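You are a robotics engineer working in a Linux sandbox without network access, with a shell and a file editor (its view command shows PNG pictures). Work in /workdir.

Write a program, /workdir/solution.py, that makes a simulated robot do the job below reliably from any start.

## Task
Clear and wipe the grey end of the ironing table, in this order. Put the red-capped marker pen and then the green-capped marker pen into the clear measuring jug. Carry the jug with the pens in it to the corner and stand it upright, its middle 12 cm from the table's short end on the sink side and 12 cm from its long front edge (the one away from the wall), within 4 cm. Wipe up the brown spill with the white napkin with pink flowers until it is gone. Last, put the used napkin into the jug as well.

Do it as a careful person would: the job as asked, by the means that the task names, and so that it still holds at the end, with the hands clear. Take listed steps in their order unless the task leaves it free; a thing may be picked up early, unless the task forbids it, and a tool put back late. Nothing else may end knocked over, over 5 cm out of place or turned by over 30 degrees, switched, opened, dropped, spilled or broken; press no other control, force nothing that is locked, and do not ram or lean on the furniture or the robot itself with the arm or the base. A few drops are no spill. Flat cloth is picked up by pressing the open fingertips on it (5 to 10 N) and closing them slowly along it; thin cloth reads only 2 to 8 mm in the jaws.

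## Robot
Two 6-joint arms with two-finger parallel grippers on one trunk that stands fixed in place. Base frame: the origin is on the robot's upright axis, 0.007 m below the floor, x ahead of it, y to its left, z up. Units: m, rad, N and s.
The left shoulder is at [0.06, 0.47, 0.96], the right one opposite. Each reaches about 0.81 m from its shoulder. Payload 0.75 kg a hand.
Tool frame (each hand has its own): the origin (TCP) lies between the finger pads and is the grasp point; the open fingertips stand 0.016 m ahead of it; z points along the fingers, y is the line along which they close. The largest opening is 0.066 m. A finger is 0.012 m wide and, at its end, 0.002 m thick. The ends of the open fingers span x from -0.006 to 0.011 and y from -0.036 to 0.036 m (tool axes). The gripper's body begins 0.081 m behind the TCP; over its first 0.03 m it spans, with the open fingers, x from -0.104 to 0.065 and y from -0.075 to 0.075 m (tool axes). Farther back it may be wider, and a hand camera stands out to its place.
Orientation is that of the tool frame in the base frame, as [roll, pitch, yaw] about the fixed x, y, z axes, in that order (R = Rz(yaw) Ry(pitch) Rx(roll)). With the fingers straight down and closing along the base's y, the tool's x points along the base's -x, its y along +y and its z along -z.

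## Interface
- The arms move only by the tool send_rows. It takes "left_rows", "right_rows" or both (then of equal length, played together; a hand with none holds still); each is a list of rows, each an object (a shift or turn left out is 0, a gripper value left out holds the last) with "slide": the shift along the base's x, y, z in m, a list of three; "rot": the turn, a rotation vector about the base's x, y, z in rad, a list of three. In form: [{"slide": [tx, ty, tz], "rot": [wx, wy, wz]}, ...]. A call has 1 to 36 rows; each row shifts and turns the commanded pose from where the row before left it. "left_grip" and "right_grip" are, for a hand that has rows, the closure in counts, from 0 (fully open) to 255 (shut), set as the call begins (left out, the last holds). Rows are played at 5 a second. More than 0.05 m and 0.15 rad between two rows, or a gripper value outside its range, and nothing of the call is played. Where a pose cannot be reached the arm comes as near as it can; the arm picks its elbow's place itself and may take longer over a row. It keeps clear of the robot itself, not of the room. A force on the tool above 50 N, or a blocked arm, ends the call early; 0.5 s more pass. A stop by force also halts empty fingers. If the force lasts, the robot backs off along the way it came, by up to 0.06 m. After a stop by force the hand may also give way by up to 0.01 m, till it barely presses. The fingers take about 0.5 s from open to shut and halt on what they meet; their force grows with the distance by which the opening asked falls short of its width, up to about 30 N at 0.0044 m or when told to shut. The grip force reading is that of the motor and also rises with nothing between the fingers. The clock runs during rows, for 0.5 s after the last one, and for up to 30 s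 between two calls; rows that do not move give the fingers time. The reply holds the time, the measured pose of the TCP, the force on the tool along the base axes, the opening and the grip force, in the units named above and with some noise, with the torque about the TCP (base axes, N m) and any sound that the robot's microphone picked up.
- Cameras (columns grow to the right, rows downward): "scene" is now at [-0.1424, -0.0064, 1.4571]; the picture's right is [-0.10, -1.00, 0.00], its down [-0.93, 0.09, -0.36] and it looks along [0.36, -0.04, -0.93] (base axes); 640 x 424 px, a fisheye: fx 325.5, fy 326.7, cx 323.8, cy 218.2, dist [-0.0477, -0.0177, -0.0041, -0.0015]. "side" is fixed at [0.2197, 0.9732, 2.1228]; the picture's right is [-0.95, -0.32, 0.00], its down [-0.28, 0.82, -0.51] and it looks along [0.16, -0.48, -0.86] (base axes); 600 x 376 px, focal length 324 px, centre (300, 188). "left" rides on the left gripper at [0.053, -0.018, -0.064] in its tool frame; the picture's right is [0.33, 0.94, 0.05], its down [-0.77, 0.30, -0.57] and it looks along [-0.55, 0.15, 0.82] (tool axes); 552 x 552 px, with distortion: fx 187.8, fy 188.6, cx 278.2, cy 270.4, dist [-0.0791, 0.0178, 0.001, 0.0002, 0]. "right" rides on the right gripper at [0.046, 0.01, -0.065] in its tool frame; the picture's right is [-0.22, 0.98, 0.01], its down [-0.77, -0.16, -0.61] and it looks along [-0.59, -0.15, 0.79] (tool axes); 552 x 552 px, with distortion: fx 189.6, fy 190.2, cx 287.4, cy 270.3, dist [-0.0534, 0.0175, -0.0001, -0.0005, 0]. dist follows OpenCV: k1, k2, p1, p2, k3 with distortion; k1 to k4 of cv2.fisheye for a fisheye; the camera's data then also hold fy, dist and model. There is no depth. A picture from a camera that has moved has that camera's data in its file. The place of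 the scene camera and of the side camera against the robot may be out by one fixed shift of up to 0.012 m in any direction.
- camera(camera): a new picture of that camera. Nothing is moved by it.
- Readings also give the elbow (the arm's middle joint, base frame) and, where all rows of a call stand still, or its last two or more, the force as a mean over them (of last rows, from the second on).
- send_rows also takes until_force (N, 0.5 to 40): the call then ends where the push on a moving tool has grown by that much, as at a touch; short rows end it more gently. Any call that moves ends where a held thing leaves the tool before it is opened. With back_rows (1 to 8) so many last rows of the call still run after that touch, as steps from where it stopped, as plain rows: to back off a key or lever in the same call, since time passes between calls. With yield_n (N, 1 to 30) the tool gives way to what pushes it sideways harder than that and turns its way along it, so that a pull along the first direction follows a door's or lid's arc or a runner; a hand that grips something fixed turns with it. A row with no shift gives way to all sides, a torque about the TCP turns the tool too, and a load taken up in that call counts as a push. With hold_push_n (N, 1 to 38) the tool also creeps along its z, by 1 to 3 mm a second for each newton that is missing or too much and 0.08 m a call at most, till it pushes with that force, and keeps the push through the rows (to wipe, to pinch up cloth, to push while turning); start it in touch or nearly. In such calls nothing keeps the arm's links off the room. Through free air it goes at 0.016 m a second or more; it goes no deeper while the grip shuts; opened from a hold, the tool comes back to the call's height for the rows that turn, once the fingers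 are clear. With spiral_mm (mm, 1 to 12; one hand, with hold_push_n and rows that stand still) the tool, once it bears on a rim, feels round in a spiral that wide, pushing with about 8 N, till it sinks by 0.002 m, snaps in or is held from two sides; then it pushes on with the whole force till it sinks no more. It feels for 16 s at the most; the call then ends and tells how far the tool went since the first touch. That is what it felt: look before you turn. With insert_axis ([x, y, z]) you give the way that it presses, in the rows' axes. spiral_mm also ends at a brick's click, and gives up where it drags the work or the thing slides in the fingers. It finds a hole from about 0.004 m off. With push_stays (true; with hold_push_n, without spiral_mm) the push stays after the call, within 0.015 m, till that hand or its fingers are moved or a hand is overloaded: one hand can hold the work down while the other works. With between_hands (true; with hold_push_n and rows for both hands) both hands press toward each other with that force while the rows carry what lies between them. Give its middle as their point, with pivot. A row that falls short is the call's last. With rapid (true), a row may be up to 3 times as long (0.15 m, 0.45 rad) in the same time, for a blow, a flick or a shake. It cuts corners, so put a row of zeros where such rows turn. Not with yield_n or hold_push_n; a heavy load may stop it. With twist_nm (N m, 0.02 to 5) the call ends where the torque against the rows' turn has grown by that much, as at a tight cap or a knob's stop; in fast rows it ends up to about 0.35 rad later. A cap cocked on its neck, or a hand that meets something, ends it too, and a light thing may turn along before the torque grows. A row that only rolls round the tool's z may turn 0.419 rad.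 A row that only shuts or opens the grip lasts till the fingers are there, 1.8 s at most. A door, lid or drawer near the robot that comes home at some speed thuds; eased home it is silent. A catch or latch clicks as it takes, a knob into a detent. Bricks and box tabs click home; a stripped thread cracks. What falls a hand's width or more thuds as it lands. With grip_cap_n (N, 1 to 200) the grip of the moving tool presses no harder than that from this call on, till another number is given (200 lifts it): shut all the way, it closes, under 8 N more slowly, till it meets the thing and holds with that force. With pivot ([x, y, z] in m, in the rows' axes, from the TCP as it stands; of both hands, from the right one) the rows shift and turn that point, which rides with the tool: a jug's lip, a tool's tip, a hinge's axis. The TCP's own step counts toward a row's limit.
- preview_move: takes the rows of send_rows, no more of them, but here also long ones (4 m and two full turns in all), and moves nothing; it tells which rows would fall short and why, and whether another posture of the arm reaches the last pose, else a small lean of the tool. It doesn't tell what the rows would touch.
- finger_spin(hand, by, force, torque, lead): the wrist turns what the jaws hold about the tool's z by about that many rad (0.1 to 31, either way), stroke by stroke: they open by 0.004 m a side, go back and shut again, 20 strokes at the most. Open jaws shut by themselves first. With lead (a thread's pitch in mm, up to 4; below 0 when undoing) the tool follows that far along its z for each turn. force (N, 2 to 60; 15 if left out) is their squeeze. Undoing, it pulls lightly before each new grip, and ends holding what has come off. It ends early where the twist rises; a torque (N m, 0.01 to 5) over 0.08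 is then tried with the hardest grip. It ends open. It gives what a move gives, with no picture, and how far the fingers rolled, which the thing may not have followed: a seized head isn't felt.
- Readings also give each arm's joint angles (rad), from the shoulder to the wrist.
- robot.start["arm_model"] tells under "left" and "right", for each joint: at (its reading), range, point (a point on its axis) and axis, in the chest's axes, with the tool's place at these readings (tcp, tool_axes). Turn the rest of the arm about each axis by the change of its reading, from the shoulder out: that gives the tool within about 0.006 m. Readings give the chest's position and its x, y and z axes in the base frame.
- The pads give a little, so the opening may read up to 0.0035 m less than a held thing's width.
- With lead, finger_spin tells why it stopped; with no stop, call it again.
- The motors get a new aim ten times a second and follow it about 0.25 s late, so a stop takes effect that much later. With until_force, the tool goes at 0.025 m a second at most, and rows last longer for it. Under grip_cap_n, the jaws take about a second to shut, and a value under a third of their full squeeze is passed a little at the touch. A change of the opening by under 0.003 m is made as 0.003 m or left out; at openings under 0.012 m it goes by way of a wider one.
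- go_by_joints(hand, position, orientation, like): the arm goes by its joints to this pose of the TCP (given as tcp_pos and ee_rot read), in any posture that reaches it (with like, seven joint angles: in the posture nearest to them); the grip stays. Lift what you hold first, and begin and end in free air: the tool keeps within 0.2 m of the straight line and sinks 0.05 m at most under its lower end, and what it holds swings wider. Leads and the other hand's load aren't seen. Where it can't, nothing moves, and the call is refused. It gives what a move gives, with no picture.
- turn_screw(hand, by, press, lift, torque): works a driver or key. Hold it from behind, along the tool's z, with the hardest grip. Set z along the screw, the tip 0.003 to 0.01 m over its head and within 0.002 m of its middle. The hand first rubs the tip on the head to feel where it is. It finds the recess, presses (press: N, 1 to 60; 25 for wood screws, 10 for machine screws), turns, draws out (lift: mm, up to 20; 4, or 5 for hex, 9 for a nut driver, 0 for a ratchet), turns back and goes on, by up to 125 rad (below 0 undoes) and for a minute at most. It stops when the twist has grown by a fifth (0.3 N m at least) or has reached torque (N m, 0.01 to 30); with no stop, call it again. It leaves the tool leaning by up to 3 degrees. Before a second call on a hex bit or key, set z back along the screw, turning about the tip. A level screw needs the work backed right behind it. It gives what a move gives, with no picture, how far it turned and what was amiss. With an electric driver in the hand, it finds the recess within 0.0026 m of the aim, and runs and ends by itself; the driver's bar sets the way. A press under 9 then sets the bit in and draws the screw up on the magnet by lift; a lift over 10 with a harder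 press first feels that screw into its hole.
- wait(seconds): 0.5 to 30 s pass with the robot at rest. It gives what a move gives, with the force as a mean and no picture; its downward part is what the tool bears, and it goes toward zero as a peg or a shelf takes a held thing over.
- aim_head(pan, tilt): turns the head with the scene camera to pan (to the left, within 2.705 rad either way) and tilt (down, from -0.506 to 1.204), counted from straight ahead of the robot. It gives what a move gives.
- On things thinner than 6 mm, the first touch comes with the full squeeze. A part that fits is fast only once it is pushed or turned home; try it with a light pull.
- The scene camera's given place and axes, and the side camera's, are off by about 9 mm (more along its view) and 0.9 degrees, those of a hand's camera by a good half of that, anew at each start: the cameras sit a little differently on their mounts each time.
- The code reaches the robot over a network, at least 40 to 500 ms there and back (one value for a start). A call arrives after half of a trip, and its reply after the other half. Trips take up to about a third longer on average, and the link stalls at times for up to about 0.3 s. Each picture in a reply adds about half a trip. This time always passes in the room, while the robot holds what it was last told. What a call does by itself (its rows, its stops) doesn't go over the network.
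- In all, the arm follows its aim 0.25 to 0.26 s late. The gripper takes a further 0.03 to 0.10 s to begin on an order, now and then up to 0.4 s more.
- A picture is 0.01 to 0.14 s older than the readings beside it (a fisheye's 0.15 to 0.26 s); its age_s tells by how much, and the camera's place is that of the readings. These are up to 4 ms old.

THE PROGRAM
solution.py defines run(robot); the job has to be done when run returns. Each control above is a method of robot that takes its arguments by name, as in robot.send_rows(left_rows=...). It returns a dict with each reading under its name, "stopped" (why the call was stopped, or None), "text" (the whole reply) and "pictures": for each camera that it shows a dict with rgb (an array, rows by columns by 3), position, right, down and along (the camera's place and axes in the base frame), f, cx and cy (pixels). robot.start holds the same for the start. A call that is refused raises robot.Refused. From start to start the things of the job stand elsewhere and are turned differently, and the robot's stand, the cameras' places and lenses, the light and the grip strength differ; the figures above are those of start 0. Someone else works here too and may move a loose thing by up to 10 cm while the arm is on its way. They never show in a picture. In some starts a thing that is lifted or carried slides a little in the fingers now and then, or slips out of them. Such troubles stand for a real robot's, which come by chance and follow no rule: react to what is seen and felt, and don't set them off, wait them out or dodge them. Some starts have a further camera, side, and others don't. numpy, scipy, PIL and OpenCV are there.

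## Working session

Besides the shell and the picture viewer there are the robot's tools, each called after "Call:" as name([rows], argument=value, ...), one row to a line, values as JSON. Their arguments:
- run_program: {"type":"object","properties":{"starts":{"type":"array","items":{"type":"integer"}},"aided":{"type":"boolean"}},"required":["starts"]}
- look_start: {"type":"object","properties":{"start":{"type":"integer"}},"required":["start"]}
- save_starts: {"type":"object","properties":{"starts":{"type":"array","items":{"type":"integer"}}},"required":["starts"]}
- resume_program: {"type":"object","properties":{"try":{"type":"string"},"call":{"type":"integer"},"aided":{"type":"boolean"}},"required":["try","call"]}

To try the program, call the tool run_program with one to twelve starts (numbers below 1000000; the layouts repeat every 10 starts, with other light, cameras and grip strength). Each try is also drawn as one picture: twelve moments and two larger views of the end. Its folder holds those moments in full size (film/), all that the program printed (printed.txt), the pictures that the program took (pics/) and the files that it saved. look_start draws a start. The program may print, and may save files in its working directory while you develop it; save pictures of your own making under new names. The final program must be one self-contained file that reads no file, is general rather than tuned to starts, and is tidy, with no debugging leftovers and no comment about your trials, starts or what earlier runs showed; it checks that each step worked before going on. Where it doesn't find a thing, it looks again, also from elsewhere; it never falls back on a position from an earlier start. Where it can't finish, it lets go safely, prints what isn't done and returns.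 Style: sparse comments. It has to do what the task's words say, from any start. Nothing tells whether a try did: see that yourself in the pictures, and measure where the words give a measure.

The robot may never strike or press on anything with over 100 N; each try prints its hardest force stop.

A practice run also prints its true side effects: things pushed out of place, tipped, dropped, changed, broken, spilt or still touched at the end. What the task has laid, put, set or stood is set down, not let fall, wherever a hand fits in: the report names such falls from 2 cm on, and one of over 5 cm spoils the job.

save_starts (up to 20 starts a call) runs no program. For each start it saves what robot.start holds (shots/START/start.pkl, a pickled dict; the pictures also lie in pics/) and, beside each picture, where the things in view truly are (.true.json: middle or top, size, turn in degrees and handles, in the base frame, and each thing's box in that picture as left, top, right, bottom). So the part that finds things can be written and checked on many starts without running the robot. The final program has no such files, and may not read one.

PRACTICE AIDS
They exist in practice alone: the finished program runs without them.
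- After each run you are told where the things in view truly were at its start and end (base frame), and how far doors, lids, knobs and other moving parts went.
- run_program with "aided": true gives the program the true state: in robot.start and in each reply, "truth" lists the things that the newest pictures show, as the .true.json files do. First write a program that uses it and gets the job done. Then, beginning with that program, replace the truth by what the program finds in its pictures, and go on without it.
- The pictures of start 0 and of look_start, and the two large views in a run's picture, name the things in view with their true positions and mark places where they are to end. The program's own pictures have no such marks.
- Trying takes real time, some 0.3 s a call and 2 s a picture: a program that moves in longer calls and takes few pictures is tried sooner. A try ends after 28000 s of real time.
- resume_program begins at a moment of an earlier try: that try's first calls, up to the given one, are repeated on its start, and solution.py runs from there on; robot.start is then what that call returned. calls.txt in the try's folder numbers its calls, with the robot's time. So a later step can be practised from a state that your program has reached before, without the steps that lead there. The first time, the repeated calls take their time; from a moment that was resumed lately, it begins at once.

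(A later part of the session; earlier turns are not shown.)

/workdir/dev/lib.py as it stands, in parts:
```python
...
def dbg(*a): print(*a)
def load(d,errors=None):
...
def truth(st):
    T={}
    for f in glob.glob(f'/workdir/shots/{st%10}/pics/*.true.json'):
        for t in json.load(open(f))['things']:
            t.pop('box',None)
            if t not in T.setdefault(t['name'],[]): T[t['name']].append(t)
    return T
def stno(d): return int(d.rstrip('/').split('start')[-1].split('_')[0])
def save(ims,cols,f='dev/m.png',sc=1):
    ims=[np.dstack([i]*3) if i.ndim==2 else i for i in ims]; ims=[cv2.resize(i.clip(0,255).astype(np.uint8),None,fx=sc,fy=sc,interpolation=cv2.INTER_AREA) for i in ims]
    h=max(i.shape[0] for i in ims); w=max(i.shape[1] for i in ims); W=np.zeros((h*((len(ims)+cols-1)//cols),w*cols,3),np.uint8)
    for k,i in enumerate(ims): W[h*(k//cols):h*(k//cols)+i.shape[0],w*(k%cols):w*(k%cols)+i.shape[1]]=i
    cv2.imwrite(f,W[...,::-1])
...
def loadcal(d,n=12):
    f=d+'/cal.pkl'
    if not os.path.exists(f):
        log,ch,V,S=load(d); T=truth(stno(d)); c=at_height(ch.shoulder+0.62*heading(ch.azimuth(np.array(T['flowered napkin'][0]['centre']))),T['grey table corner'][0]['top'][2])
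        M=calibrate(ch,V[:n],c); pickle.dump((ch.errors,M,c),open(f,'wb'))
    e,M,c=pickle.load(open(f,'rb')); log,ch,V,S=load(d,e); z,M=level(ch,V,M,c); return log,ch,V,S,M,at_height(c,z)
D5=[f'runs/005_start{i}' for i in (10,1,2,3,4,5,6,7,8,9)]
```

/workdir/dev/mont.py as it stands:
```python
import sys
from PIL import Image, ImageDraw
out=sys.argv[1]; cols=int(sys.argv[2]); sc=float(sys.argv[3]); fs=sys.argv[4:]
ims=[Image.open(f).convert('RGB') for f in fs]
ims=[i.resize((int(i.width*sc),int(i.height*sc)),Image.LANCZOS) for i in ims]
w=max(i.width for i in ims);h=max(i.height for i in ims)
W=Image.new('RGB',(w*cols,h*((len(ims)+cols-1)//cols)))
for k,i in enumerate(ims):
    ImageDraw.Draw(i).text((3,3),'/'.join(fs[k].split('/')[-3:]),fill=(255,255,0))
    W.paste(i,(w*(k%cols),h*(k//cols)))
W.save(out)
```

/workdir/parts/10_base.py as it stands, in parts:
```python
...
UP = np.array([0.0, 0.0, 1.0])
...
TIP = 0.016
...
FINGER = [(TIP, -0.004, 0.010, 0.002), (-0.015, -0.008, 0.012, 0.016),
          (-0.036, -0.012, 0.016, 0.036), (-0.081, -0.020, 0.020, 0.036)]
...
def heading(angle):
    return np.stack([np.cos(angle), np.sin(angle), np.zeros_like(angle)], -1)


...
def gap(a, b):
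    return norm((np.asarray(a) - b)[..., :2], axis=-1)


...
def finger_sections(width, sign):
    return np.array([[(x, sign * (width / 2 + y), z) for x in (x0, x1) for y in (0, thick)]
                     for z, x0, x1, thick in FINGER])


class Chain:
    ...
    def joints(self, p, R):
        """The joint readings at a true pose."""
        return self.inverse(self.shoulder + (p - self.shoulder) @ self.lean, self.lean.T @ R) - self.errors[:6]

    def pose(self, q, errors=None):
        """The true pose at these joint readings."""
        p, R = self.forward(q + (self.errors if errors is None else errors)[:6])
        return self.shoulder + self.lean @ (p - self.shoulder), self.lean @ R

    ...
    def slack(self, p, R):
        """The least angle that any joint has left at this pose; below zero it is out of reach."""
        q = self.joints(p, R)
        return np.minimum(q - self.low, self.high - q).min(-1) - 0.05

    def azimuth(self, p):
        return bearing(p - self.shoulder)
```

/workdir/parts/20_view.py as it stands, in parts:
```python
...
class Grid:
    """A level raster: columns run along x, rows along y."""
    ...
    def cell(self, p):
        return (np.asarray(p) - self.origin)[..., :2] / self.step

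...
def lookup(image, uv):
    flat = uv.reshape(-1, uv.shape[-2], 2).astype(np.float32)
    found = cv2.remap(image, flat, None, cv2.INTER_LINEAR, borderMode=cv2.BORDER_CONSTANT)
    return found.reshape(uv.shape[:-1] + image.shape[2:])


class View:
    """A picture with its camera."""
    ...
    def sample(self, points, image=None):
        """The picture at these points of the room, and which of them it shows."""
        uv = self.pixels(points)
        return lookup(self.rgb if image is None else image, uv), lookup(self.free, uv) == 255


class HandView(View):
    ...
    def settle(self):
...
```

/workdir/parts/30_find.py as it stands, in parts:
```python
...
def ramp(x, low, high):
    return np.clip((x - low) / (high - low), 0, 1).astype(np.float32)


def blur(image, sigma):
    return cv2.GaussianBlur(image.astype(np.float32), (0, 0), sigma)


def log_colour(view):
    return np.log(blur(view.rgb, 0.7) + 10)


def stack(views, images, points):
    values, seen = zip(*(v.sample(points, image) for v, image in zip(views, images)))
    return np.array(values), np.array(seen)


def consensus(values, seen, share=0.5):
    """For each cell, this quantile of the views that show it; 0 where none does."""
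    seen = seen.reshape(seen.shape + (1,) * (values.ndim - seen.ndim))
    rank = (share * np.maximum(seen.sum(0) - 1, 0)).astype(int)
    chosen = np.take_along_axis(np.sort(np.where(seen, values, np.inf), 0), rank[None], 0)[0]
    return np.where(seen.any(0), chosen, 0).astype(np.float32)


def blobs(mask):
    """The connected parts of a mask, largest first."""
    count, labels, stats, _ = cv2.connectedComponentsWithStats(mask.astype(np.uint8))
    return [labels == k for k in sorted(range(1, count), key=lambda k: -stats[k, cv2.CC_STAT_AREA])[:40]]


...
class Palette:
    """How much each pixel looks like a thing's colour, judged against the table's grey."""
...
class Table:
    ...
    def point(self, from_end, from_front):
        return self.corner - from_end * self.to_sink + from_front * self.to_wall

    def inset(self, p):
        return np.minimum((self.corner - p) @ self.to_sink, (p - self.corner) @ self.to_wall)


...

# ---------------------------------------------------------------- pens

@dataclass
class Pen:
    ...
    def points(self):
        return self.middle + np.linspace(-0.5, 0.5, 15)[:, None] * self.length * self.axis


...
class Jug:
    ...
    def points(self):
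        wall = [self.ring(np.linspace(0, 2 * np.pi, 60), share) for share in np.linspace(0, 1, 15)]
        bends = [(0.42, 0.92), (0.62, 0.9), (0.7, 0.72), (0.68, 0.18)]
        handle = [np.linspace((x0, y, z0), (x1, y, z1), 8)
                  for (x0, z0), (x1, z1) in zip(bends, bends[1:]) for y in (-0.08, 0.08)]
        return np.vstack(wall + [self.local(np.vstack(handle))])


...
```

```bash
cd /workdir && cat parts/10_base.py; ls runs; ls runs/005_start10 runs/005_start10/*/ | head -60; cat shots/0/pics/000_side.true.json | head -c 3000
```

```text
"""Pens into the jug, jug to the corner, spill wiped, napkin into the jug; all with the left arm."""
from dataclasses import dataclass, replace
from itertools import combinations, product

import cv2
import numpy as np
from numpy.linalg import norm
from scipy import ndimage
from scipy.optimize import minimize
from scipy.sparse import coo_matrix
from scipy.sparse.csgraph import connected_components
from scipy.spatial import cKDTree
from scipy.spatial.distance import cdist
from scipy.spatial.transform import Rotation

UP = np.array([0.0, 0.0, 1.0])
JOINTS = [0, 1, 3, 4, 5, 6]
OPEN = 0.066
TIP = 0.016
# Cross sections of a finger in the tool frame: z, x from, x to, thickness.
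FINGER = [(TIP, -0.004, 0.010, 0.002), (-0.015, -0.008, 0.012, 0.016),
          (-0.036, -0.012, 0.016, 0.036), (-0.081, -0.020, 0.020, 0.036)]


class Trouble(Exception):
    """A step cannot be finished."""


# ---------------------------------------------------------------- geometry

def expm(w):
    return Rotation.from_rotvec(w).as_matrix()


def logm(R):
    return Rotation.from_matrix(R).as_rotvec()


def about(axis, angle):
    return expm(np.multiply.outer(angle, np.eye(3)["xyz".index(axis)]))


def unit(v):
    return v / np.maximum(norm(v, axis=-1, keepdims=True), 1e-9)


def heading(angle):
    return np.stack([np.cos(angle), np.sin(angle), np.zeros_like(angle)], -1)


def bearing(v):
    return np.arctan2(v[..., 1], v[..., 0])


def wrap(angle):
    return (angle + np.pi) % (2 * np.pi) - np.pi


def at_height(p, z):
    return np.array([p[0], p[1], z])


def gap(a, b):
    return norm((np.asarray(a) - b)[..., :2], axis=-1)


def pointing(azimuth, tilt=0.0, roll=0.0, side=0.0):
    """Fingers down, swung out along the azimuth by tilt and to its left by side."""
    return about("z", azimuth) @ about("x", side) @ about("y", np.pi - tilt) @ about("z", roll)


def finger_sections(width, sign):
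    return np.array([[(x, sign * (width / 2 + y), z) for x in (x0, x1) for y in (0, thick)]
                     for z, x0, x1, thick in FINGER])


class Chain:
    """Kinematics of the left arm and the errors of its joint zeros, camera mount and footing."""

    def __init__(self, start):
        model = start["arm_model"]["left"]
        point = np.array(model["point"])
        self.shoulder = point[1] + start["chest position"]
        self.upper = norm(point[3] - point[1])
        self.fore = norm(point[5] - point[3])
        self.hand = norm(model["tcp"] - point[5])
        upper = about("z", model["at"][0]) @ (point[3] - point[1])
        self.kink = np.arctan2(upper[0], upper[2]) - model["at"][1]
        self.low, self.high = np.array(model["range"])[JOINTS].T
        self.low[2:5] = self.kink + 0.42, -2.0, 0.25
        self.high[3] = 2.0
        self.errors = np.zeros(12)
        self.lean = np.eye(3)

    def forward(self, q):
        yaw, a, b = about("z", -q[0]), q[1] + self.kink, q[1] + q[2]
        wrist = yaw @ [self.upper * np.sin(a) + self.fore * np.sin(b), 0,
                       self.upper * np.cos(a) + self.fore * np.cos(b)]
        R = yaw @ about("y", b) @ about("z", -q[3]) @ about("y", q[4]) @ about("z", -q[5])
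        return self.shoulder + wrist + self.hand * R[:, 2], R

    def inverse(self, p, R):
        wrist = p - self.hand * R[..., 2] - self.shoulder
        yaw, out, up = bearing(wrist), norm(wrist[..., :2], axis=-1), wrist[..., 2]
        cosine = (out**2 + up**2 - self.upper**2 - self.fore**2) / (2 * self.upper * self.fore)
        bend = np.arccos(np.clip(cosine, -1, 1))
        a = np.arctan2(out, up) - np.arctan2(self.fore * np.sin(bend), self.upper + self.fore * np.cos(bend))
        M = np.swapaxes(about("z", yaw) @ about("y", a + bend), -1, -2) @ R
        return np.stack([-yaw, a - self.kink, bend + self.kink, -np.arctan2(M[..., 1, 2], M[..., 0, 2]),
                         np.arccos(np.clip(M[..., 2, 2], -1, 1)), -np.arctan2(M[..., 2, 1], -M[..., 2, 0])], -1)

    def joints(self, p, R):
        """The joint readings at a true pose."""
        return self.inverse(self.shoulder + (p - self.shoulder) @ self.lean, self.lean.T @ R) - self.errors[:6]

    def pose(self, q, errors=None):
        """The true pose at these joint readings."""
        p, R = self.forward(q + (self.errors if errors is None else errors)[:6])
        return self.shoulder + self.lean @ (p - self.shoulder), self.lean @ R

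    def as_read(self, p, R):
        return self.forward(self.joints(p, R))

    def as_true(self, p, R):
        return self.pose(self.inverse(p, R))

    def slack(self, p, R):
        """The least angle that any joint has left at this pose; below zero it is out of reach."""
        q = self.joints(p, R)
        return np.minimum(q - self.low, self.high - q).min(-1) - 0.05

    def azimuth(self, p):
        return bearing(p - self.shoulder)

002_start0
003_start0
003_start3
003_start6
004_start0
005_start1
005_start10
005_start2
005_start3
005_start4
005_start5
005_start6
005_start7
005_start8
005_start9
runs/005_start10:
cal.pkl
calls.txt
dbg.txt
film
film.png
found.pkl
log.pkl
pics
printed.txt
solution.py

runs/005_start10/film/:
00_0s.png
01_2s.png
02_2s.png
03_7s.png
04_15s.png
05_21s.png
06_21s.png
07_27s.png
08_34s.png
09_50s.png
10_50s.png
11_55s.png

runs/005_start10/pics/:
000_left.json
000_left.png
000_right.json
000_right.png
000_scene.json
000_scene.png
000_side.json
000_side.png
002_scene.json
002_scene.png
004_left.json
004_left.png
007_left.json
007_left.png
009_left.json
009_left.png
011_left.json
011_left.png
014_left.json
014_left.png
016_left.json
016_left.png
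019_left.json
019_left.png
021_left.json
021_left.png
024_left.json
024_left.png
026_left.json
026_left.png
029_left.json
029_left.png
031_left.json
{"time_s": 0.0, "things": [{"name": "marker pen", "centre": [0.552, 0.609, 0.763], "size": [0.124, 0.019, 0.017], "yaw": 153.0, "tilt": 0, "foot_top_z": [0.755, 0.771], "box": [245, 247, 266, 269]}, {"name": "measuring jug", "centre": [0.417, 0.865, 0.821], "size": [0.159, 0.11, 0.133], "yaw": -51.0, "tilt": 0, "foot_top_z": [0.755, 0.888], "handles": [[0.462, 0.807, 0.828]], "box": [243, 304, 275, 350]}, {"name": "marker pen", "centre": [0.605, 0.69, 0.763], "size": [0.124, 0.019, 0.017], "yaw": 152.0, "tilt": 0, "foot_top_z": [0.755, 0.771], "box": [226, 260, 246, 284]}, {"name": "grey table corner", "top": [0.457, 0.706, 0.755], "size": [0.383, 0.23], "yaw": -51.0}, {"name": "flowered napkin", "centre": [0.754, 0.829, 0.755], "corners": [[0.932, 0.814, 0.755], [0.762, 1.009, 0.755], [0.557, 0.841, 0.755], [0.727, 0.646, 0.756]], "top_z": 0.758, "own_corners": [[0.557, 0.841, 0.755], [0.727, 0.646, 0.756], [0.932, 0.814, 0.755], [0.762, 1.009, 0.755]], "lies_open": 1.0, "box": [152, 254, 231, 338]}, {"name": "lint roller", "centre": [0.61, -0.519, 0.857], "size": [0.218, 0.052, 0.052], "yaw": -31.0, "tilt": 0, "foot_top_z": [0.831, 0.883], "handles": [[0.562, -0.489, 0.857]], "box": [304, 57, 334, 82]}, {"name": "grimy old sponge", "centre": [0.634, -0.671, 0.847], "corners": [[0.658, -0.625, 0.848], [0.583, -0.666, 0.834], [0.61, -0.717, 0.848], [0.686, -0.676, 0.859]], "top_z": 0.862, "box": [315, 49, 332, 61]}, {"name": "small brass cash box key", "centre": [0.414, -0.825, 0.861], "size": [0.026, 0.022, 0.005], "yaw": -51.0, "tilt": 0, "foot_top_z": [0.858, 0.864]}, {"name": "cash box lock", "centre": [0.43, -0.84, 0.86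], "handles": [[0.413, -0.824, 0.861]], "moves": "turns", "axis": [0.62, -0.78, 0.0], "pivot": [0.425, -0.839, 0.861], "now": -0.0, "shut_open": [0.0, 90.0]}]}
```

View /workdir/start0/pics/000_side.png

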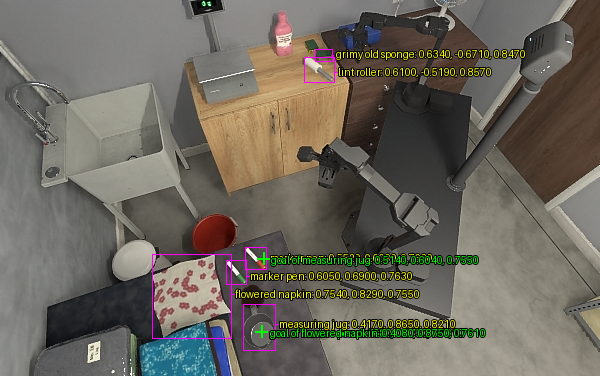

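```bash
cd /workdir && cat >> dev/lib.py <<'E'
def loadfound(d):
    e,lean,tb,grey,pens,jug,nap,sp=pickle.load(open(d+'/found.pkl','rb')); log,ch,V,S=load(d,e); ch.lean=lean
    for v in V: v.settle()
    return log,ch,V,S,tb,grey,pens,jug,nap,sp
E
cat > dev/t3.py <<'E'
from lib import *
import lib
ims=[]
for d in D5:
    log,ch,V,S,tb,grey,pens,jug,nap,sp=loadfound(d); V=V[:12]
    a=np.arange(-0.06,0.72,0.002); b=np.arange(-0.06,0.66,0.002)
    P=tb.corner-a[None,::-1,None]*tb.to_sink+b[::-1,None,None]*tb.to_wall
    im=consensus(*stack(V,[v.rgb for v in V],P)).astype(np.uint8).copy()
    def px(p): return np.stack([(0.72-(tb.corner-p)@tb.to_sink)/0.002,(0.66-(p-tb.corner)@tb.to_wall)/0.002],-1).astype(int)
    cv2.circle(im,tuple(px(tb.point(.12,.12)).tolist()),20,(0,255,0))
    for r in (0.6,0.7): cv2.circle(im,tuple(px(ch.shoulder).tolist()),int(r/0.002),(255,255,0))
    u=px(jug.points()[-108:]); im[u[:,1],u[:,0]]=(0,255,255)
    ims.append(im)
save(ims,5,'dev/m.png')
E
OMP_NUM_THREADS=1 python dev/t3.py
```

```text
(no output)
```

View /workdir/dev/m.png

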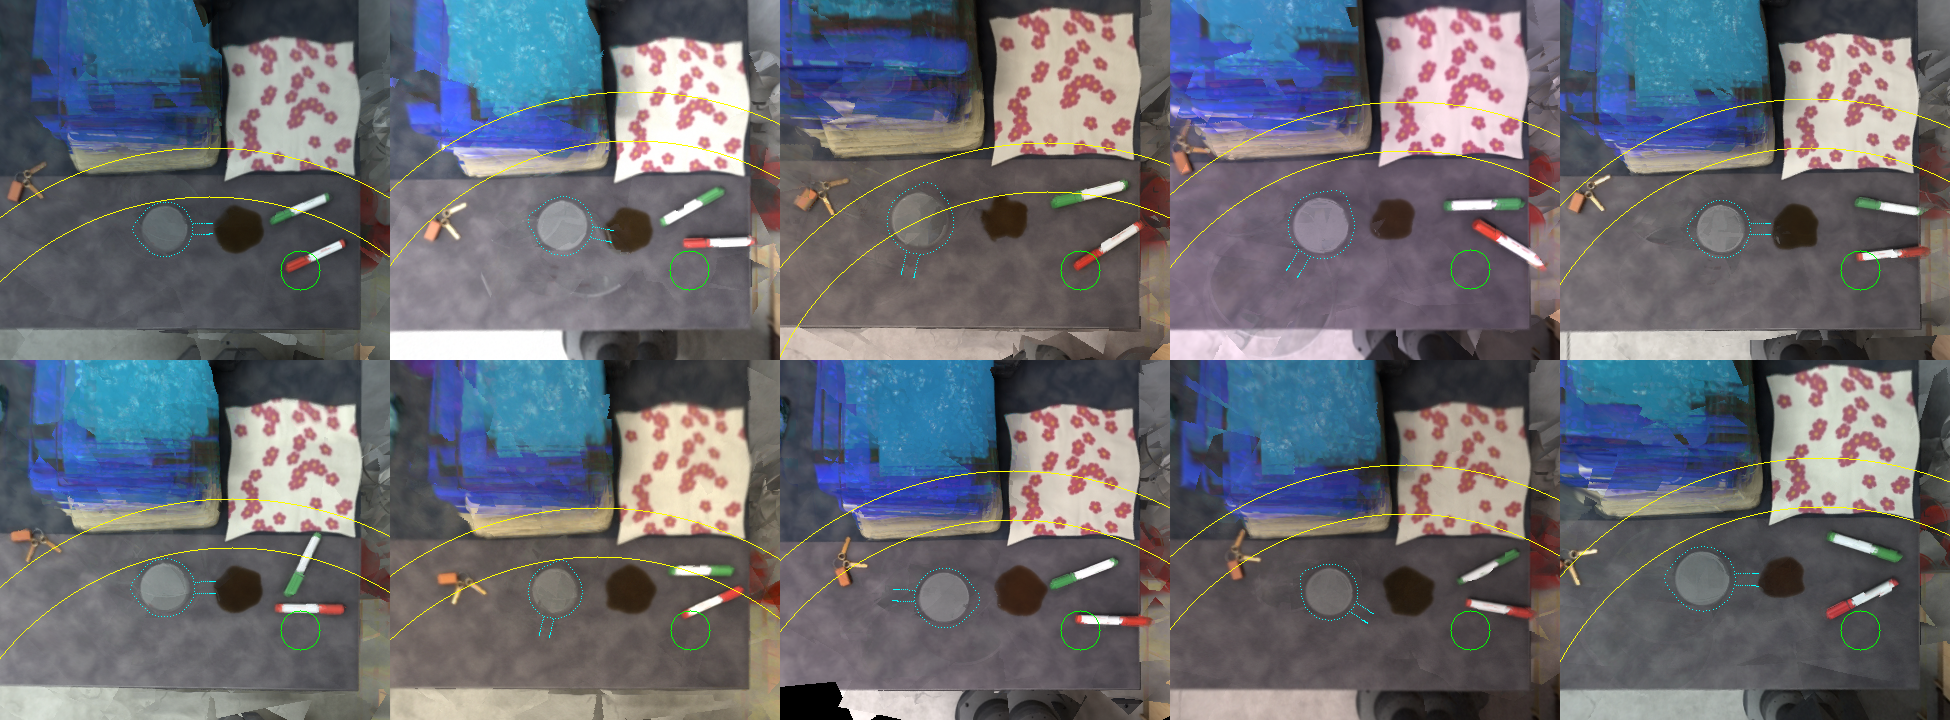

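```bash
cd /workdir && python dev/mont.py dev/m.png 4 0.7 $(for i in 10 1 2 3 4 5 6 7 8 9; do echo runs/005_start$i/pics/002_scene.png; done); cat runs/005_start10/dbg.txt | tail -12; python - <<'E'
import pickle
for i in (10,1,2,3,4,5,6,7,8,9):
    l=pickle.load(open(f'/workdir/runs/005_start{i}/log.pkl','rb')); s=l[0][-1]; print(i,s['left_tcp_pos'],s['left_ee_rot'],s['right_tcp_pos'])
print(l[3][-1]['text'])
E
```

```text
[22]    cam left 
[23]    send_rows 16 [-0.112  0.104  0.011]  t 34.1 [0.4832, 0.8268, 1.0399] F [3.3, 2.4, 5.3] w 0.0659 0.1 rt5  
[24]    cam left 
[25]    send_rows 11 [ 0.036 -0.284  0.003]  t 37.0 [0.5192, 0.5408, 1.0336] F [17.2, 0.5, 2.2] w 0.0659 0.0 rt4  
[26]    cam left 
[26] CAL 233 [-0.   -0.9  -0.47  2.64 -4.14  1.78  0.01 -0.21 -0.07] [1.6 1.4 5.2] 0.7697 0.755 8.4097
[27]    send_rows 22 [-0.127  0.328 -0.061]  t 49.9 [0.3922, 0.867, 0.98] F [-16.4, -21.5, -8.3] w 0.0659 0.0 rt17  
[28]    cam left 
[29]    send_rows 7 [ 0.033 -0.076 -0.019]  t 51.9 [0.4229, 0.7931, 0.9497] F [15.7, 11.0, 1.1] w 0.0659 0.0 rt2  
[30]    cam left 
[31]    send_rows 10 [-0.115  0.091 -0.007]  t 54.7 [0.3113, 0.882, 0.9537] F [3.9, 6.4, 3.7] w 0.0659 0.1 rt3  
[32]    cam left 
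10 [0.2954, 0.4021, 1.1857] [3.14, -0.007, -3.14] [0.3954, -0.4702, 1.0356]
1 [0.3169, 0.3372, 1.118] [3.136, -0.007, -3.14] [0.3952, -0.4693, 1.0361]
2 [0.3405, 0.4865, 1.1655] [3.141, -0.01, 3.14] [0.3002, -0.4699, 1.1573]
3 [0.3008, 0.3715, 1.1764] [3.138, -0.01, -3.141] [0.3, -0.4701, 1.158]
4 [0.2484, 0.377, 1.0914] [3.139, -0.007, -3.142] [0.2997, -0.4695, 1.1577]
5 [0.2699, 0.3203, 1.1905] [3.136, -0.007, -3.141] [0.3002, -0.4692, 1.1573]
6 [0.3169, 0.4045, 1.0904] [3.14, -0.009, -3.141] [0.395, -0.4702, 1.0358]
7 [0.3177, 0.3467, 1.1068] [3.138, -0.01, 3.14] [0.3954, -0.4709, 1.0366]
8 [0.2902, 0.3021, 1.1401] [3.133, -0.007, -3.141] [0.3952, -0.4695, 1.0358]
9 [0.2931, 0.3444, 1.1731] [3.138, -0.009, -3.141] [0.3006, -0.4695, 1.1571]
time: 4.7
left_tcp_pos: [0.4488, 0.6179, 1.0978]
left_ee_rot: [2.883, 0.171, -2.527]
left_force: [-14.1, -3.8, -7.5]
left_wrist_torque: [-0.18, 0.15, -0.02]
left_gripper_width: 0.0661
left_grasp_force: 0.1
left_joint angles: [-0.22, 0.15, 0.0, 1.285, -0.305, 1.648, 0.386]
left_elbow: [0.1611, 0.493, 1.2479]
right_tcp_pos: [0.3006, -0.4695, 1.1571]
right_ee_rot: [3.14, -0.009, -3.138]
right_force: [-1.4, -0.5, -1.0]
right_wrist_torque: [0.01, -0.25, 0.01]
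right_gripper_width: 0.0661
right_grasp_force: 0.1
right_joint angles: [0.0, -0.335, 0.0, 1.588, 0.002, 1.899, -0.002]
right_elbow: [0.0168, -0.47, 1.2631]
left joints allow a turn about the tool's z of: [3.316, -2.618]
chest position: [-0.0, -0.0, 0.9599]
chest axes: [[1.0, 0.0, 0.0], [0.0, 1.0, 0.0], [0.0, 0.0, 1.0]]
head pan, tilt: [0.798, 0.6]
```

View /workdir/dev/m.png

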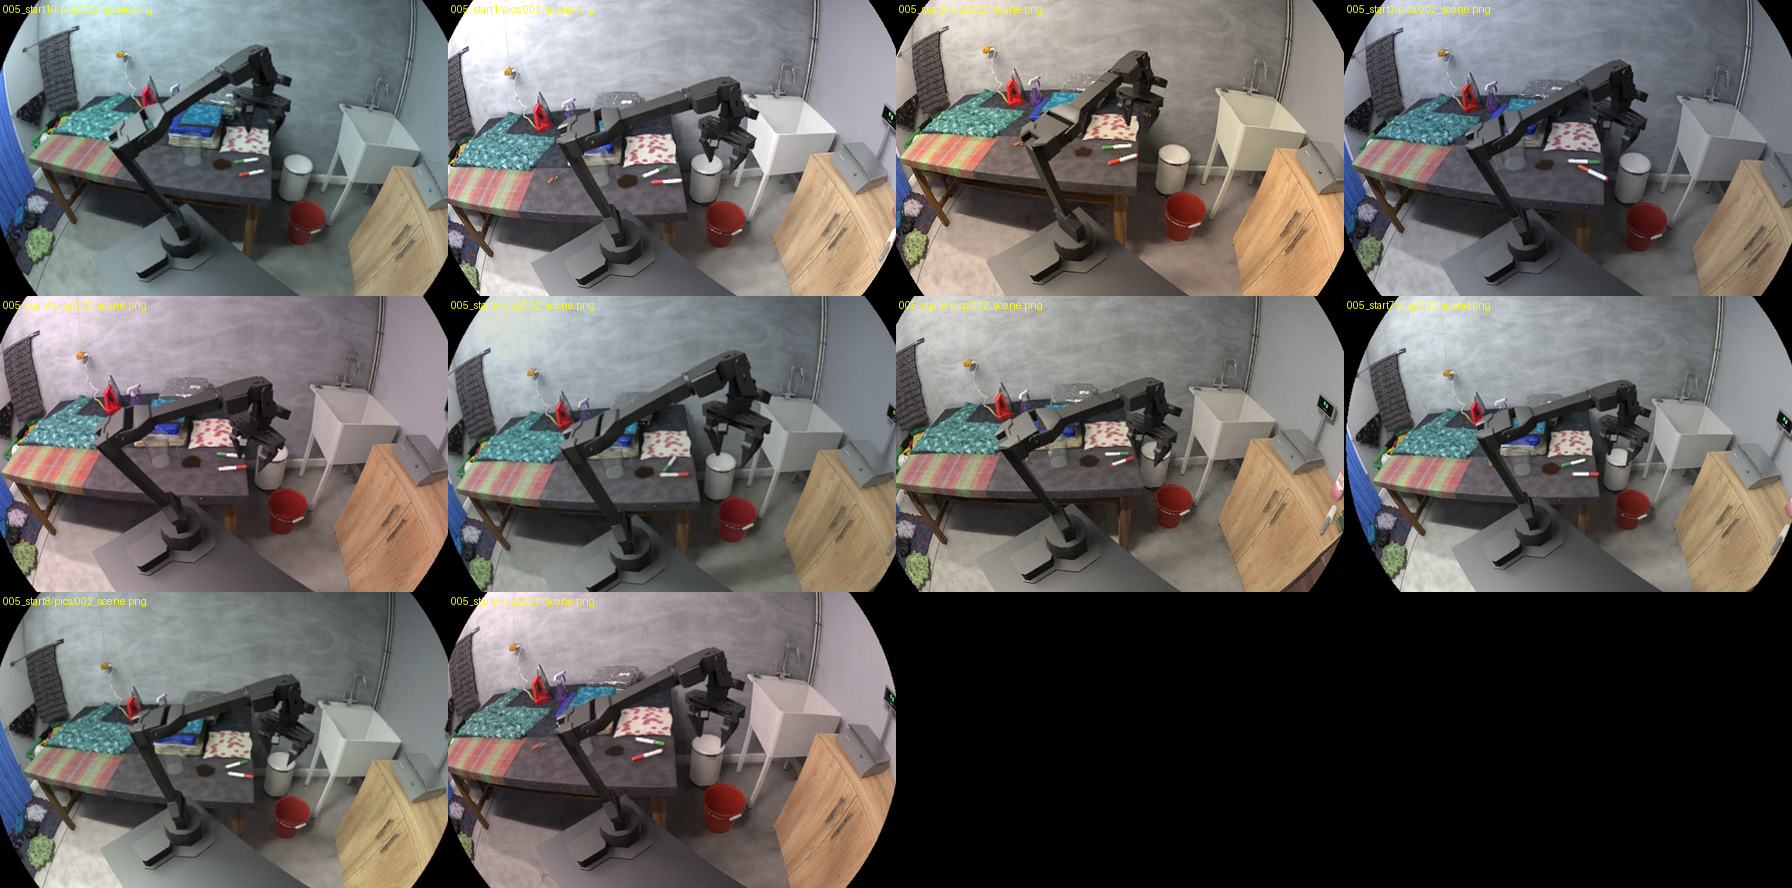

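```bash
cd /workdir && cat >> parts/30_find.py <<'E'

def spot_napkin(view, around):
    """The napkin's rough place in a distant picture: where small pink spots lie thickest on white."""
    grid = Grid(around, 1.1, 0.005)
    colours = log_colour(view)
    r, g, b = np.moveaxis(colours - np.median(colours[view.rgb.min(-1) > 20], 0), -1, 0)
    redness, seen = view.sample(grid.points, r - g)
    light, _ = view.sample(grid.points, np.minimum(g, b))
    disc = grid.disc(0.02)
    ground = cv2.erode(redness, disc)
    white = ramp(abs(ground), 0.2, 0.1) * ramp(cv2.dilate(light, disc), -0.1, 0.15)
    pink = ramp(redness - ground, 0.12, 0.3) * view.sample(grid.points, ramp(b - g, -0.15, -0.05) * ramp(r, -0.1, 0.1))[0]
    score = blur(white * pink * seen, 12)
    dbg("napkin spot", score.max(), score[gap(grid.points, grid.points.reshape(-1, 3)[score.argmax()]) > 0.25].max())
    return grid.points[score > 0.6 * score.max()].mean(0) if score.max() > 0.08 else None
E
cat > dev/t4.py <<'E'
from lib import *
for d in D5:
    log,ch,V,S=load(d); T=truth(stno(d)); p=spot_napkin(S[0],ch.shoulder-0.18*UP); n=np.array(T['flowered napkin'][0]['centre'])
    print(p,n,None if p is None else ch.azimuth(p)-ch.azimuth(n))
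    spot_napkin(View(log[0][-1]['pictures']['scene']),ch.shoulder-0.18*UP)
E
OMP_NUM_THREADS=1 python dev/t4.py
```

```text
napkin spot 0.13877541 0.05310015
[0.726 0.86  0.78 ] [0.754 0.829 0.755] 0.051692323562780196
napkin spot 0.10780073 0.06251452
napkin spot 0.18271941 0.09099001
[0.498 0.881 0.78 ] [0.557 0.918 0.747] 0.01918464390302277
napkin spot 0.16731626 0.12979677
napkin spot 0.1966124 0.032877557
[0.746 1.079 0.78 ] [0.694 0.985 0.816] 0.04391547918364613
napkin spot 0.16740787 0.02570814
napkin spot 0.19311681 0.054223232
[0.72  0.938 0.78 ] [0.672 0.864 0.828] 0.04503221951887382
napkin spot 0.1347636 0.03996175
napkin spot 0.19686775 0.072012864
[0.596 0.921 0.78 ] [0.603 0.905 0.764] 0.023429069319604978
napkin spot 0.118264005 0.025026336
napkin spot 0.13737626 0.10671595
[0.231 1.051 0.78 ] [0.646 0.963 0.754] 0.5850414900685021
napkin spot 0.11662537 0.060745727
napkin spot 0.14766976 0.11998254
[0.229 1.042 0.78 ] [0.676 0.964 0.738] 0.607683881335185
napkin spot 0.1334068 0.06331155
napkin spot 0.15879403 0.10209863
[0.469 0.916 0.78 ] [0.623 0.89  0.731] 0.1877723492314871
napkin spot 0.13830149 0.095994756
napkin spot 0.14348058 0.08851543
[0.589 0.829 0.78 ] [0.641 0.836 0.735] 0.033745318528176305
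napkin spot 0.13479637 0.035449672
napkin spot 0.1884982 0.05334596
[0.622 1.074 0.78 ] [0.582 0.966 0.828] 0.06136791396712804
napkin spot 0.12467335 0.09228152
```

```bash
cd /workdir && cat > dev/t5.py <<'E'
from lib import *
ims=[]
for d in [D5[i] for i in (0,1,5,6)]:
    log,ch,V,S=load(d); view=S[0]
    grid = Grid(ch.shoulder+[.3,.5,-.18], .7, 0.003)
    colours = log_colour(view)
    r, g, b = np.moveaxis(colours - np.median(colours[view.rgb.min(-1) > 20], 0), -1, 0)
    ims+= [view.sample(grid.points)[0]]+[view.sample(grid.points,x)[0]*k+128 for x,k in((r-g,200),(b-g,400),(g,100))]
save(ims,4)
E
OMP_NUM_THREADS=1 python dev/t5.py
```

```text
(no output)
```

View /workdir/dev/m.png

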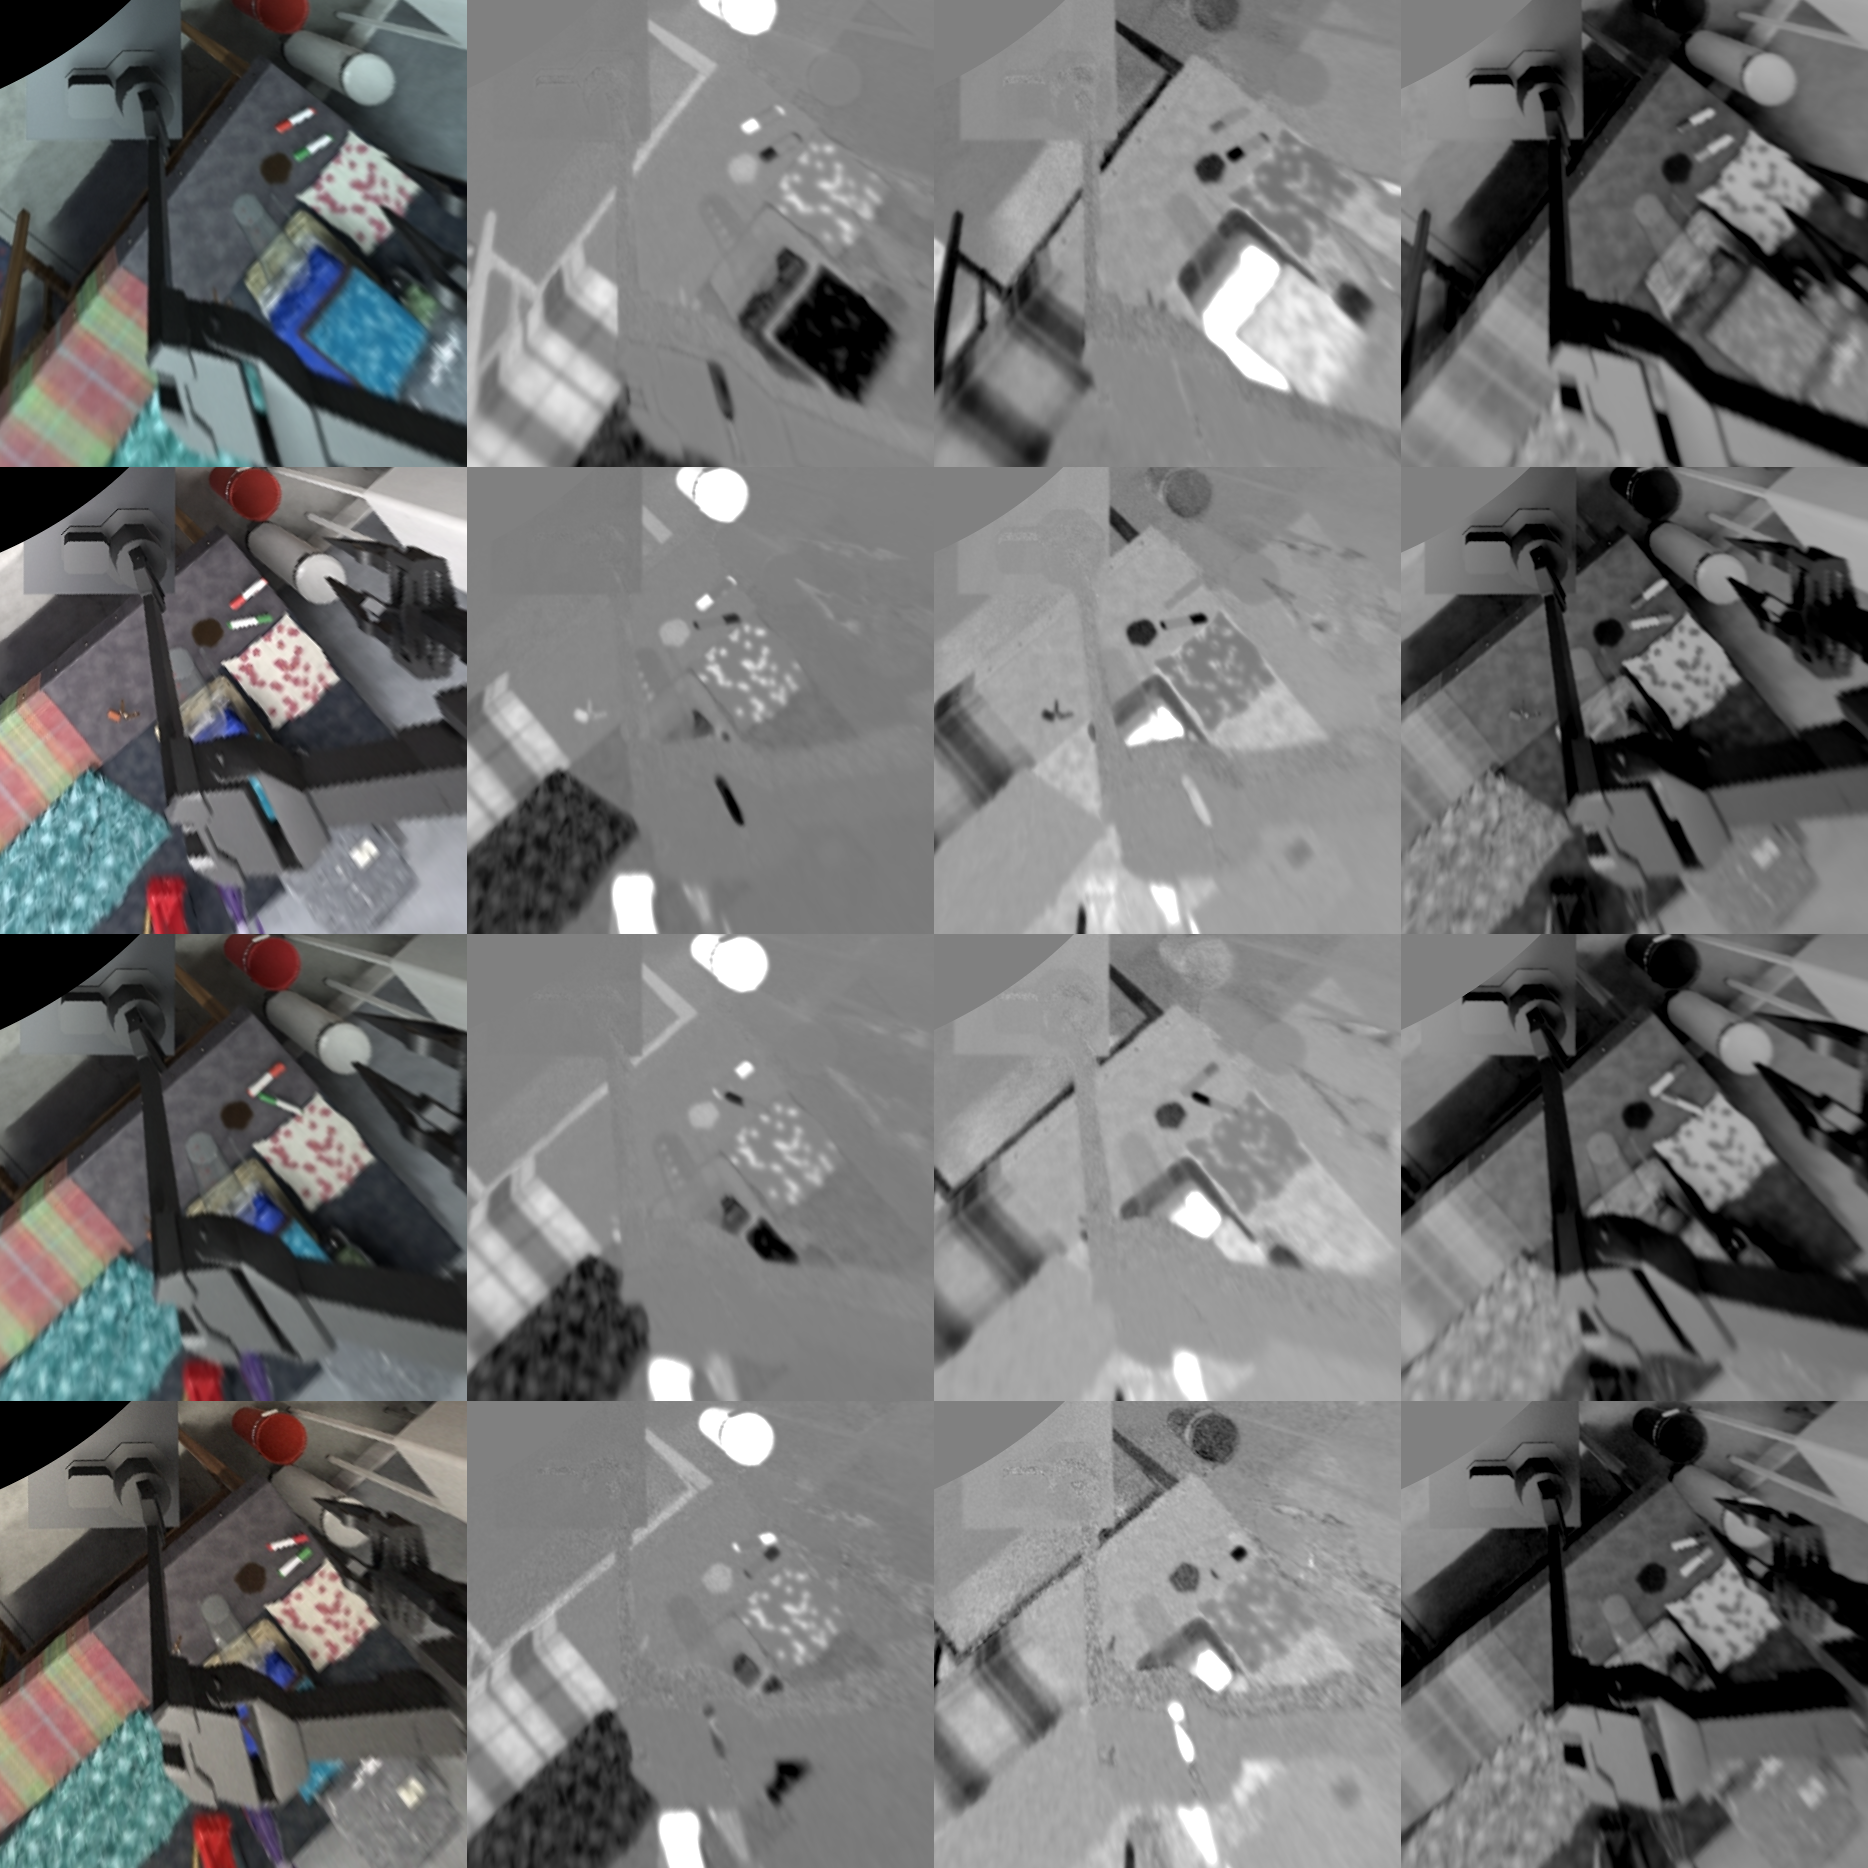

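```bash
cd /workdir && python - <<'E'
s=open('parts/30_find.py').read()
i=s.index('def spot_napkin')
s=s[:i].rstrip('\n')+'''


def spot_napkin(view, around):
    """The napkin's rough place in a distant picture: where small pink spots lie thickest on white."""
    grid = Grid(around, 1.1, 0.005)
    colours = log_colour(view)
    tones, seen = view.sample(grid.points, colours - np.median(colours[view.rgb.min(-1) > 20], 0))
    redness, light = tones[..., 0] - tones[..., 1], tones[..., 1].copy()
    ground_redness = cv2.morphologyEx(redness, cv2.MORPH_OPEN, grid.disc(0.03))
    ground_light = cv2.morphologyEx(light, cv2.MORPH_CLOSE, grid.disc(0.03))
    spots = ramp(redness - ground_redness, 0.08, 0.25) * ramp(ground_light - light, 0.1, 0.3)
    score = blur(spots * ramp(abs(ground_redness), 0.25, 0.15) * ramp(ground_light, -0.1, 0.15) * seen, 12)
    dbg("napkin spot", score.max(), score[gap(grid.points, grid.points.reshape(-1, 3)[score.argmax()]) > 0.25].max())
    return grid.points[blobs(score > 0.7 * score.max())[0]].mean(0) if score.max() > 0.12 else None
'''
open('parts/30_find.py','w').write(s)
E
OMP_NUM_THREADS=1 python dev/t4.py
```

```text
napkin spot 0.17966552 0.008256441
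[0.725 0.85  0.78 ] [0.754 0.829 0.755] 0.0415040562036435
napkin spot 0.13957275 0.050262816
napkin spot 0.22709312 0.054034337
[0.503 0.88  0.78 ] [0.557 0.918 0.747] 0.012054164885134888
napkin spot 0.2163632 0.08609612
napkin spot 0.23464377 0.050483014
[0.753 1.077 0.78 ] [0.694 0.985 0.816] 0.03703708049818699
napkin spot 0.22351521 0.030781036
napkin spot 0.24624999 0.08392329
[0.726 0.938 0.78 ] [0.672 0.864 0.828] 0.04053329199133815
napkin spot 0.15905134 0.053575393
napkin spot 0.22784999 0.08018951
[0.598 0.917 0.78 ] [0.603 0.905 0.764] 0.017842960294980115
napkin spot 0.1347147 0.012949389
napkin spot 0.18334106 0.035223845
[0.596 0.924 0.78 ] [0.646 0.963 0.754] 0.00327722461830815
napkin spot 0.16365725 0.0052600247
napkin spot 0.18588041 0.030131985
[0.625 0.916 0.78 ] [0.676 0.964 0.738] -0.0074789467818049404
napkin spot 0.1692076 0.08526502
napkin spot 0.20283692 0.049325794
[0.589 0.867 0.78 ] [0.623 0.89  0.731] 0.0032044251268271706
napkin spot 0.1779451 0.08637412
napkin spot 0.18849613 0.035862338
[0.595 0.804 0.78 ] [0.641 0.836 0.735] -0.0032840291725589887
napkin spot 0.173656 0.0044521894
napkin spot 0.23884106 0.03952721
[0.631 1.071 0.78 ] [0.582 0.966 0.828] 0.0513776693547392
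napkin spot 0.15754311 0.031593718
```

```bash
cd /workdir && python - <<'E'
s=open('parts/10_base.py').read()
s=s.replace('''

class Trouble(''','''# Boxes round the camera, the body, its bracket and the wrist, by opposite corners.
BODY = np.array([[(0.035, -0.040, -0.10), (0.072, 0.005, -0.058)], [(-0.045, -0.075, -0.15), (0.065, 0.075, -0.081)],
                 [(-0.104, -0.035, -0.20), (0.0, 0.035, -0.081)], [(-0.05, -0.05, -0.26), (0.05, 0.05, -0.15)]])


class Trouble(''',1).replace("0.036)]# Boxes","0.036)]\n# Boxes")
s=s.replace('''class Chain:''','''def clearance(places, turns, width, points, floor):
    """For each pose, the room between the hand and these points, and between its body and the floor."""
    def outside(*beyond):
        return np.sqrt(sum(np.maximum(d, 0)**2 for d in beyond)) + np.minimum(np.maximum.reduce(beyond), 0)

    corners = np.array([corner for box in BODY for corner in product(*box.T)])
    room = places[:, 2] + (turns[:, 2] @ corners.T).min(1) - floor
    depth, *profile = np.array(FINGER[::-1]).T
    for k, (p, R) in enumerate(zip(places, turns)):
        x, y, z = local = ((points - p) @ R).T
        x0, x1, thick = (np.interp(z, depth, values) for values in profile)
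        parts = [outside(np.maximum(x0 - x, x - x1), abs(abs(y) - (width + thick) / 2) - thick / 2,
                         np.maximum(depth[0] - z, z - TIP))]
        parts += [outside(*np.maximum(low[:, None] - local, local - high[:, None])) for low, high in BODY]
        room[k] = np.min(parts, initial=room[k])
    return room


def tip_drop(R, width):
    """How far the lowest corner of the fingertips lies under the TCP."""
    return -(R[..., 2, :] @ np.vstack([finger_sections(width, sign)[0] for sign in (-1, 1)]).T).min(-1)


class Chain:''',1)
s=s.replace('''    def azimuth(self''','''    def nearest(self, p, R):
        """A pose within reach at the same height, drawn in or turned as little as needed."""
        for _ in range(60):
            q = self.joints(p, R)
            if q[2] < self.low[2] + 0.05:
                p = p - 0.006 * heading(self.azimuth(p - self.hand * R[:, 2]))
            elif self.slack(p, R) < -0.005:
                R = self.pose(q.clip(self.low + 0.05, self.high - 0.05))[1]
            else:
                break
        return p, R

    def azimuth(self''',1)
open('parts/10_base.py','w').write(s)

s=open('parts/30_find.py').read()
s=s.replace('''# ---------------------------------------------------------------- pens
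''','''def find_clutter(views, palette, table, known, marks):
    """Points round whatever bulky thing stands on the table, apart from the known points."""
    grid = Grid(table.point(0.4, 0.4), 0.4, 0.004)
    tones = consensus(*stack(views, [log_colour(v) - palette.grey for v in views], grid.points))
    strange = ((np.ptp(tones, axis=-1) > 0.16) | (tones.mean(-1) > 0.4)) & (table.inset(grid.points) > 0.02)
    strange &= cKDTree(known[:, :2]).query(grid.points[..., :2])[0] > 0.015
    strange = cv2.morphologyEx(strange.astype(np.uint8), cv2.MORPH_CLOSE, grid.disc(0.008))
    points = [np.zeros((0, 3))]
    for blob in blobs(cv2.morphologyEx(strange, cv2.MORPH_OPEN, grid.disc(0.028))):
        heights = marks[lookup(blob.astype(np.uint8), grid.cell(marks)[None])[0] > 0, 2] - table.corner[2]
        height = np.percentile(heights, 80) + 0.005 if len(heights) >= 5 else 0.13
        outline = cv2.findContours(blob.astype(np.uint8), cv2.RETR_EXTERNAL, cv2.CHAIN_APPROX_NONE)[0][0][::3, 0]
        points += [grid.point(outline) + z * UP for z in np.arange(height, 0.02, -0.03)]
        points.append(grid.points[::7, ::7][blob[::7, ::7]] + height * UP)
        dbg("clutter", blob.sum(), len(heights), height)
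    return np.vstack(points)


# ---------------------------------------------------------------- pens
''',1)
open('parts/30_find.py','w').write(s)
E
cat > dev/t6.py <<'E'
from lib import *
ims=[]
for d in D5:
    M=loadcal(d)[4]
    log,ch,V,S,tb,grey,pens,jug,nap,sp=loadfound(d); V=V[:12]
    a=np.arange(-0.06,0.72,0.003); b=np.arange(-0.06,0.66,0.003)
    P=tb.corner-a[None,::-1,None]*tb.to_sink+b[::-1,None,None]*tb.to_wall
    im=consensus(*stack(V,[v.rgb for v in V],P)).astype(np.uint8).copy()
    def px(p): return np.stack([(0.72-(tb.corner-p)@tb.to_sink)/0.003,(0.66-(p-tb.corner)@tb.to_wall)/0.003],-1).astype(int)
    C=find_clutter(V,Palette(grey),tb,np.vstack([nap,sp[0],jug.points()]+[p.points() for p in pens]),M); print(len(C))
    pickle.dump(C,open(d+'/clutter.pkl','wb'))
    u=px(C).clip(0,239); im[u[:,1],u[:,0]]=(255,0,0)
    ims.append(im)
save(ims,5,'dev/m.png')
E
OMP_NUM_THREADS=1 python dev/t6.py
```

```text
clutter 16825 111 0.12474556844293927
clutter 206 0 0.13
1291
clutter 14932 357 0.12157745620315048
clutter 169 1 0.13
1167
clutter 13487 1 0.13
clutter 524 1 0.13
1290
clutter 14134 128 0.13432836138886858
clutter 553 4 0.13
1243
clutter 16102 456 0.12553289227154374
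clutter 156 0 0.13
1185
clutter 16510 312 0.12385922689907877
clutter 860 4 0.13
1398
clutter 16643 132 0.11975995168250227
clutter 342 1 0.13
clutter 169 0 0.13
1330
clutter 16940 524 0.11768632151957711
clutter 1216 2 0.13
1365
clutter 16182 322 0.11872090988519365
1103
clutter 13835 121 0.13860422345487766
clutter 489 2 0.13
1164
```

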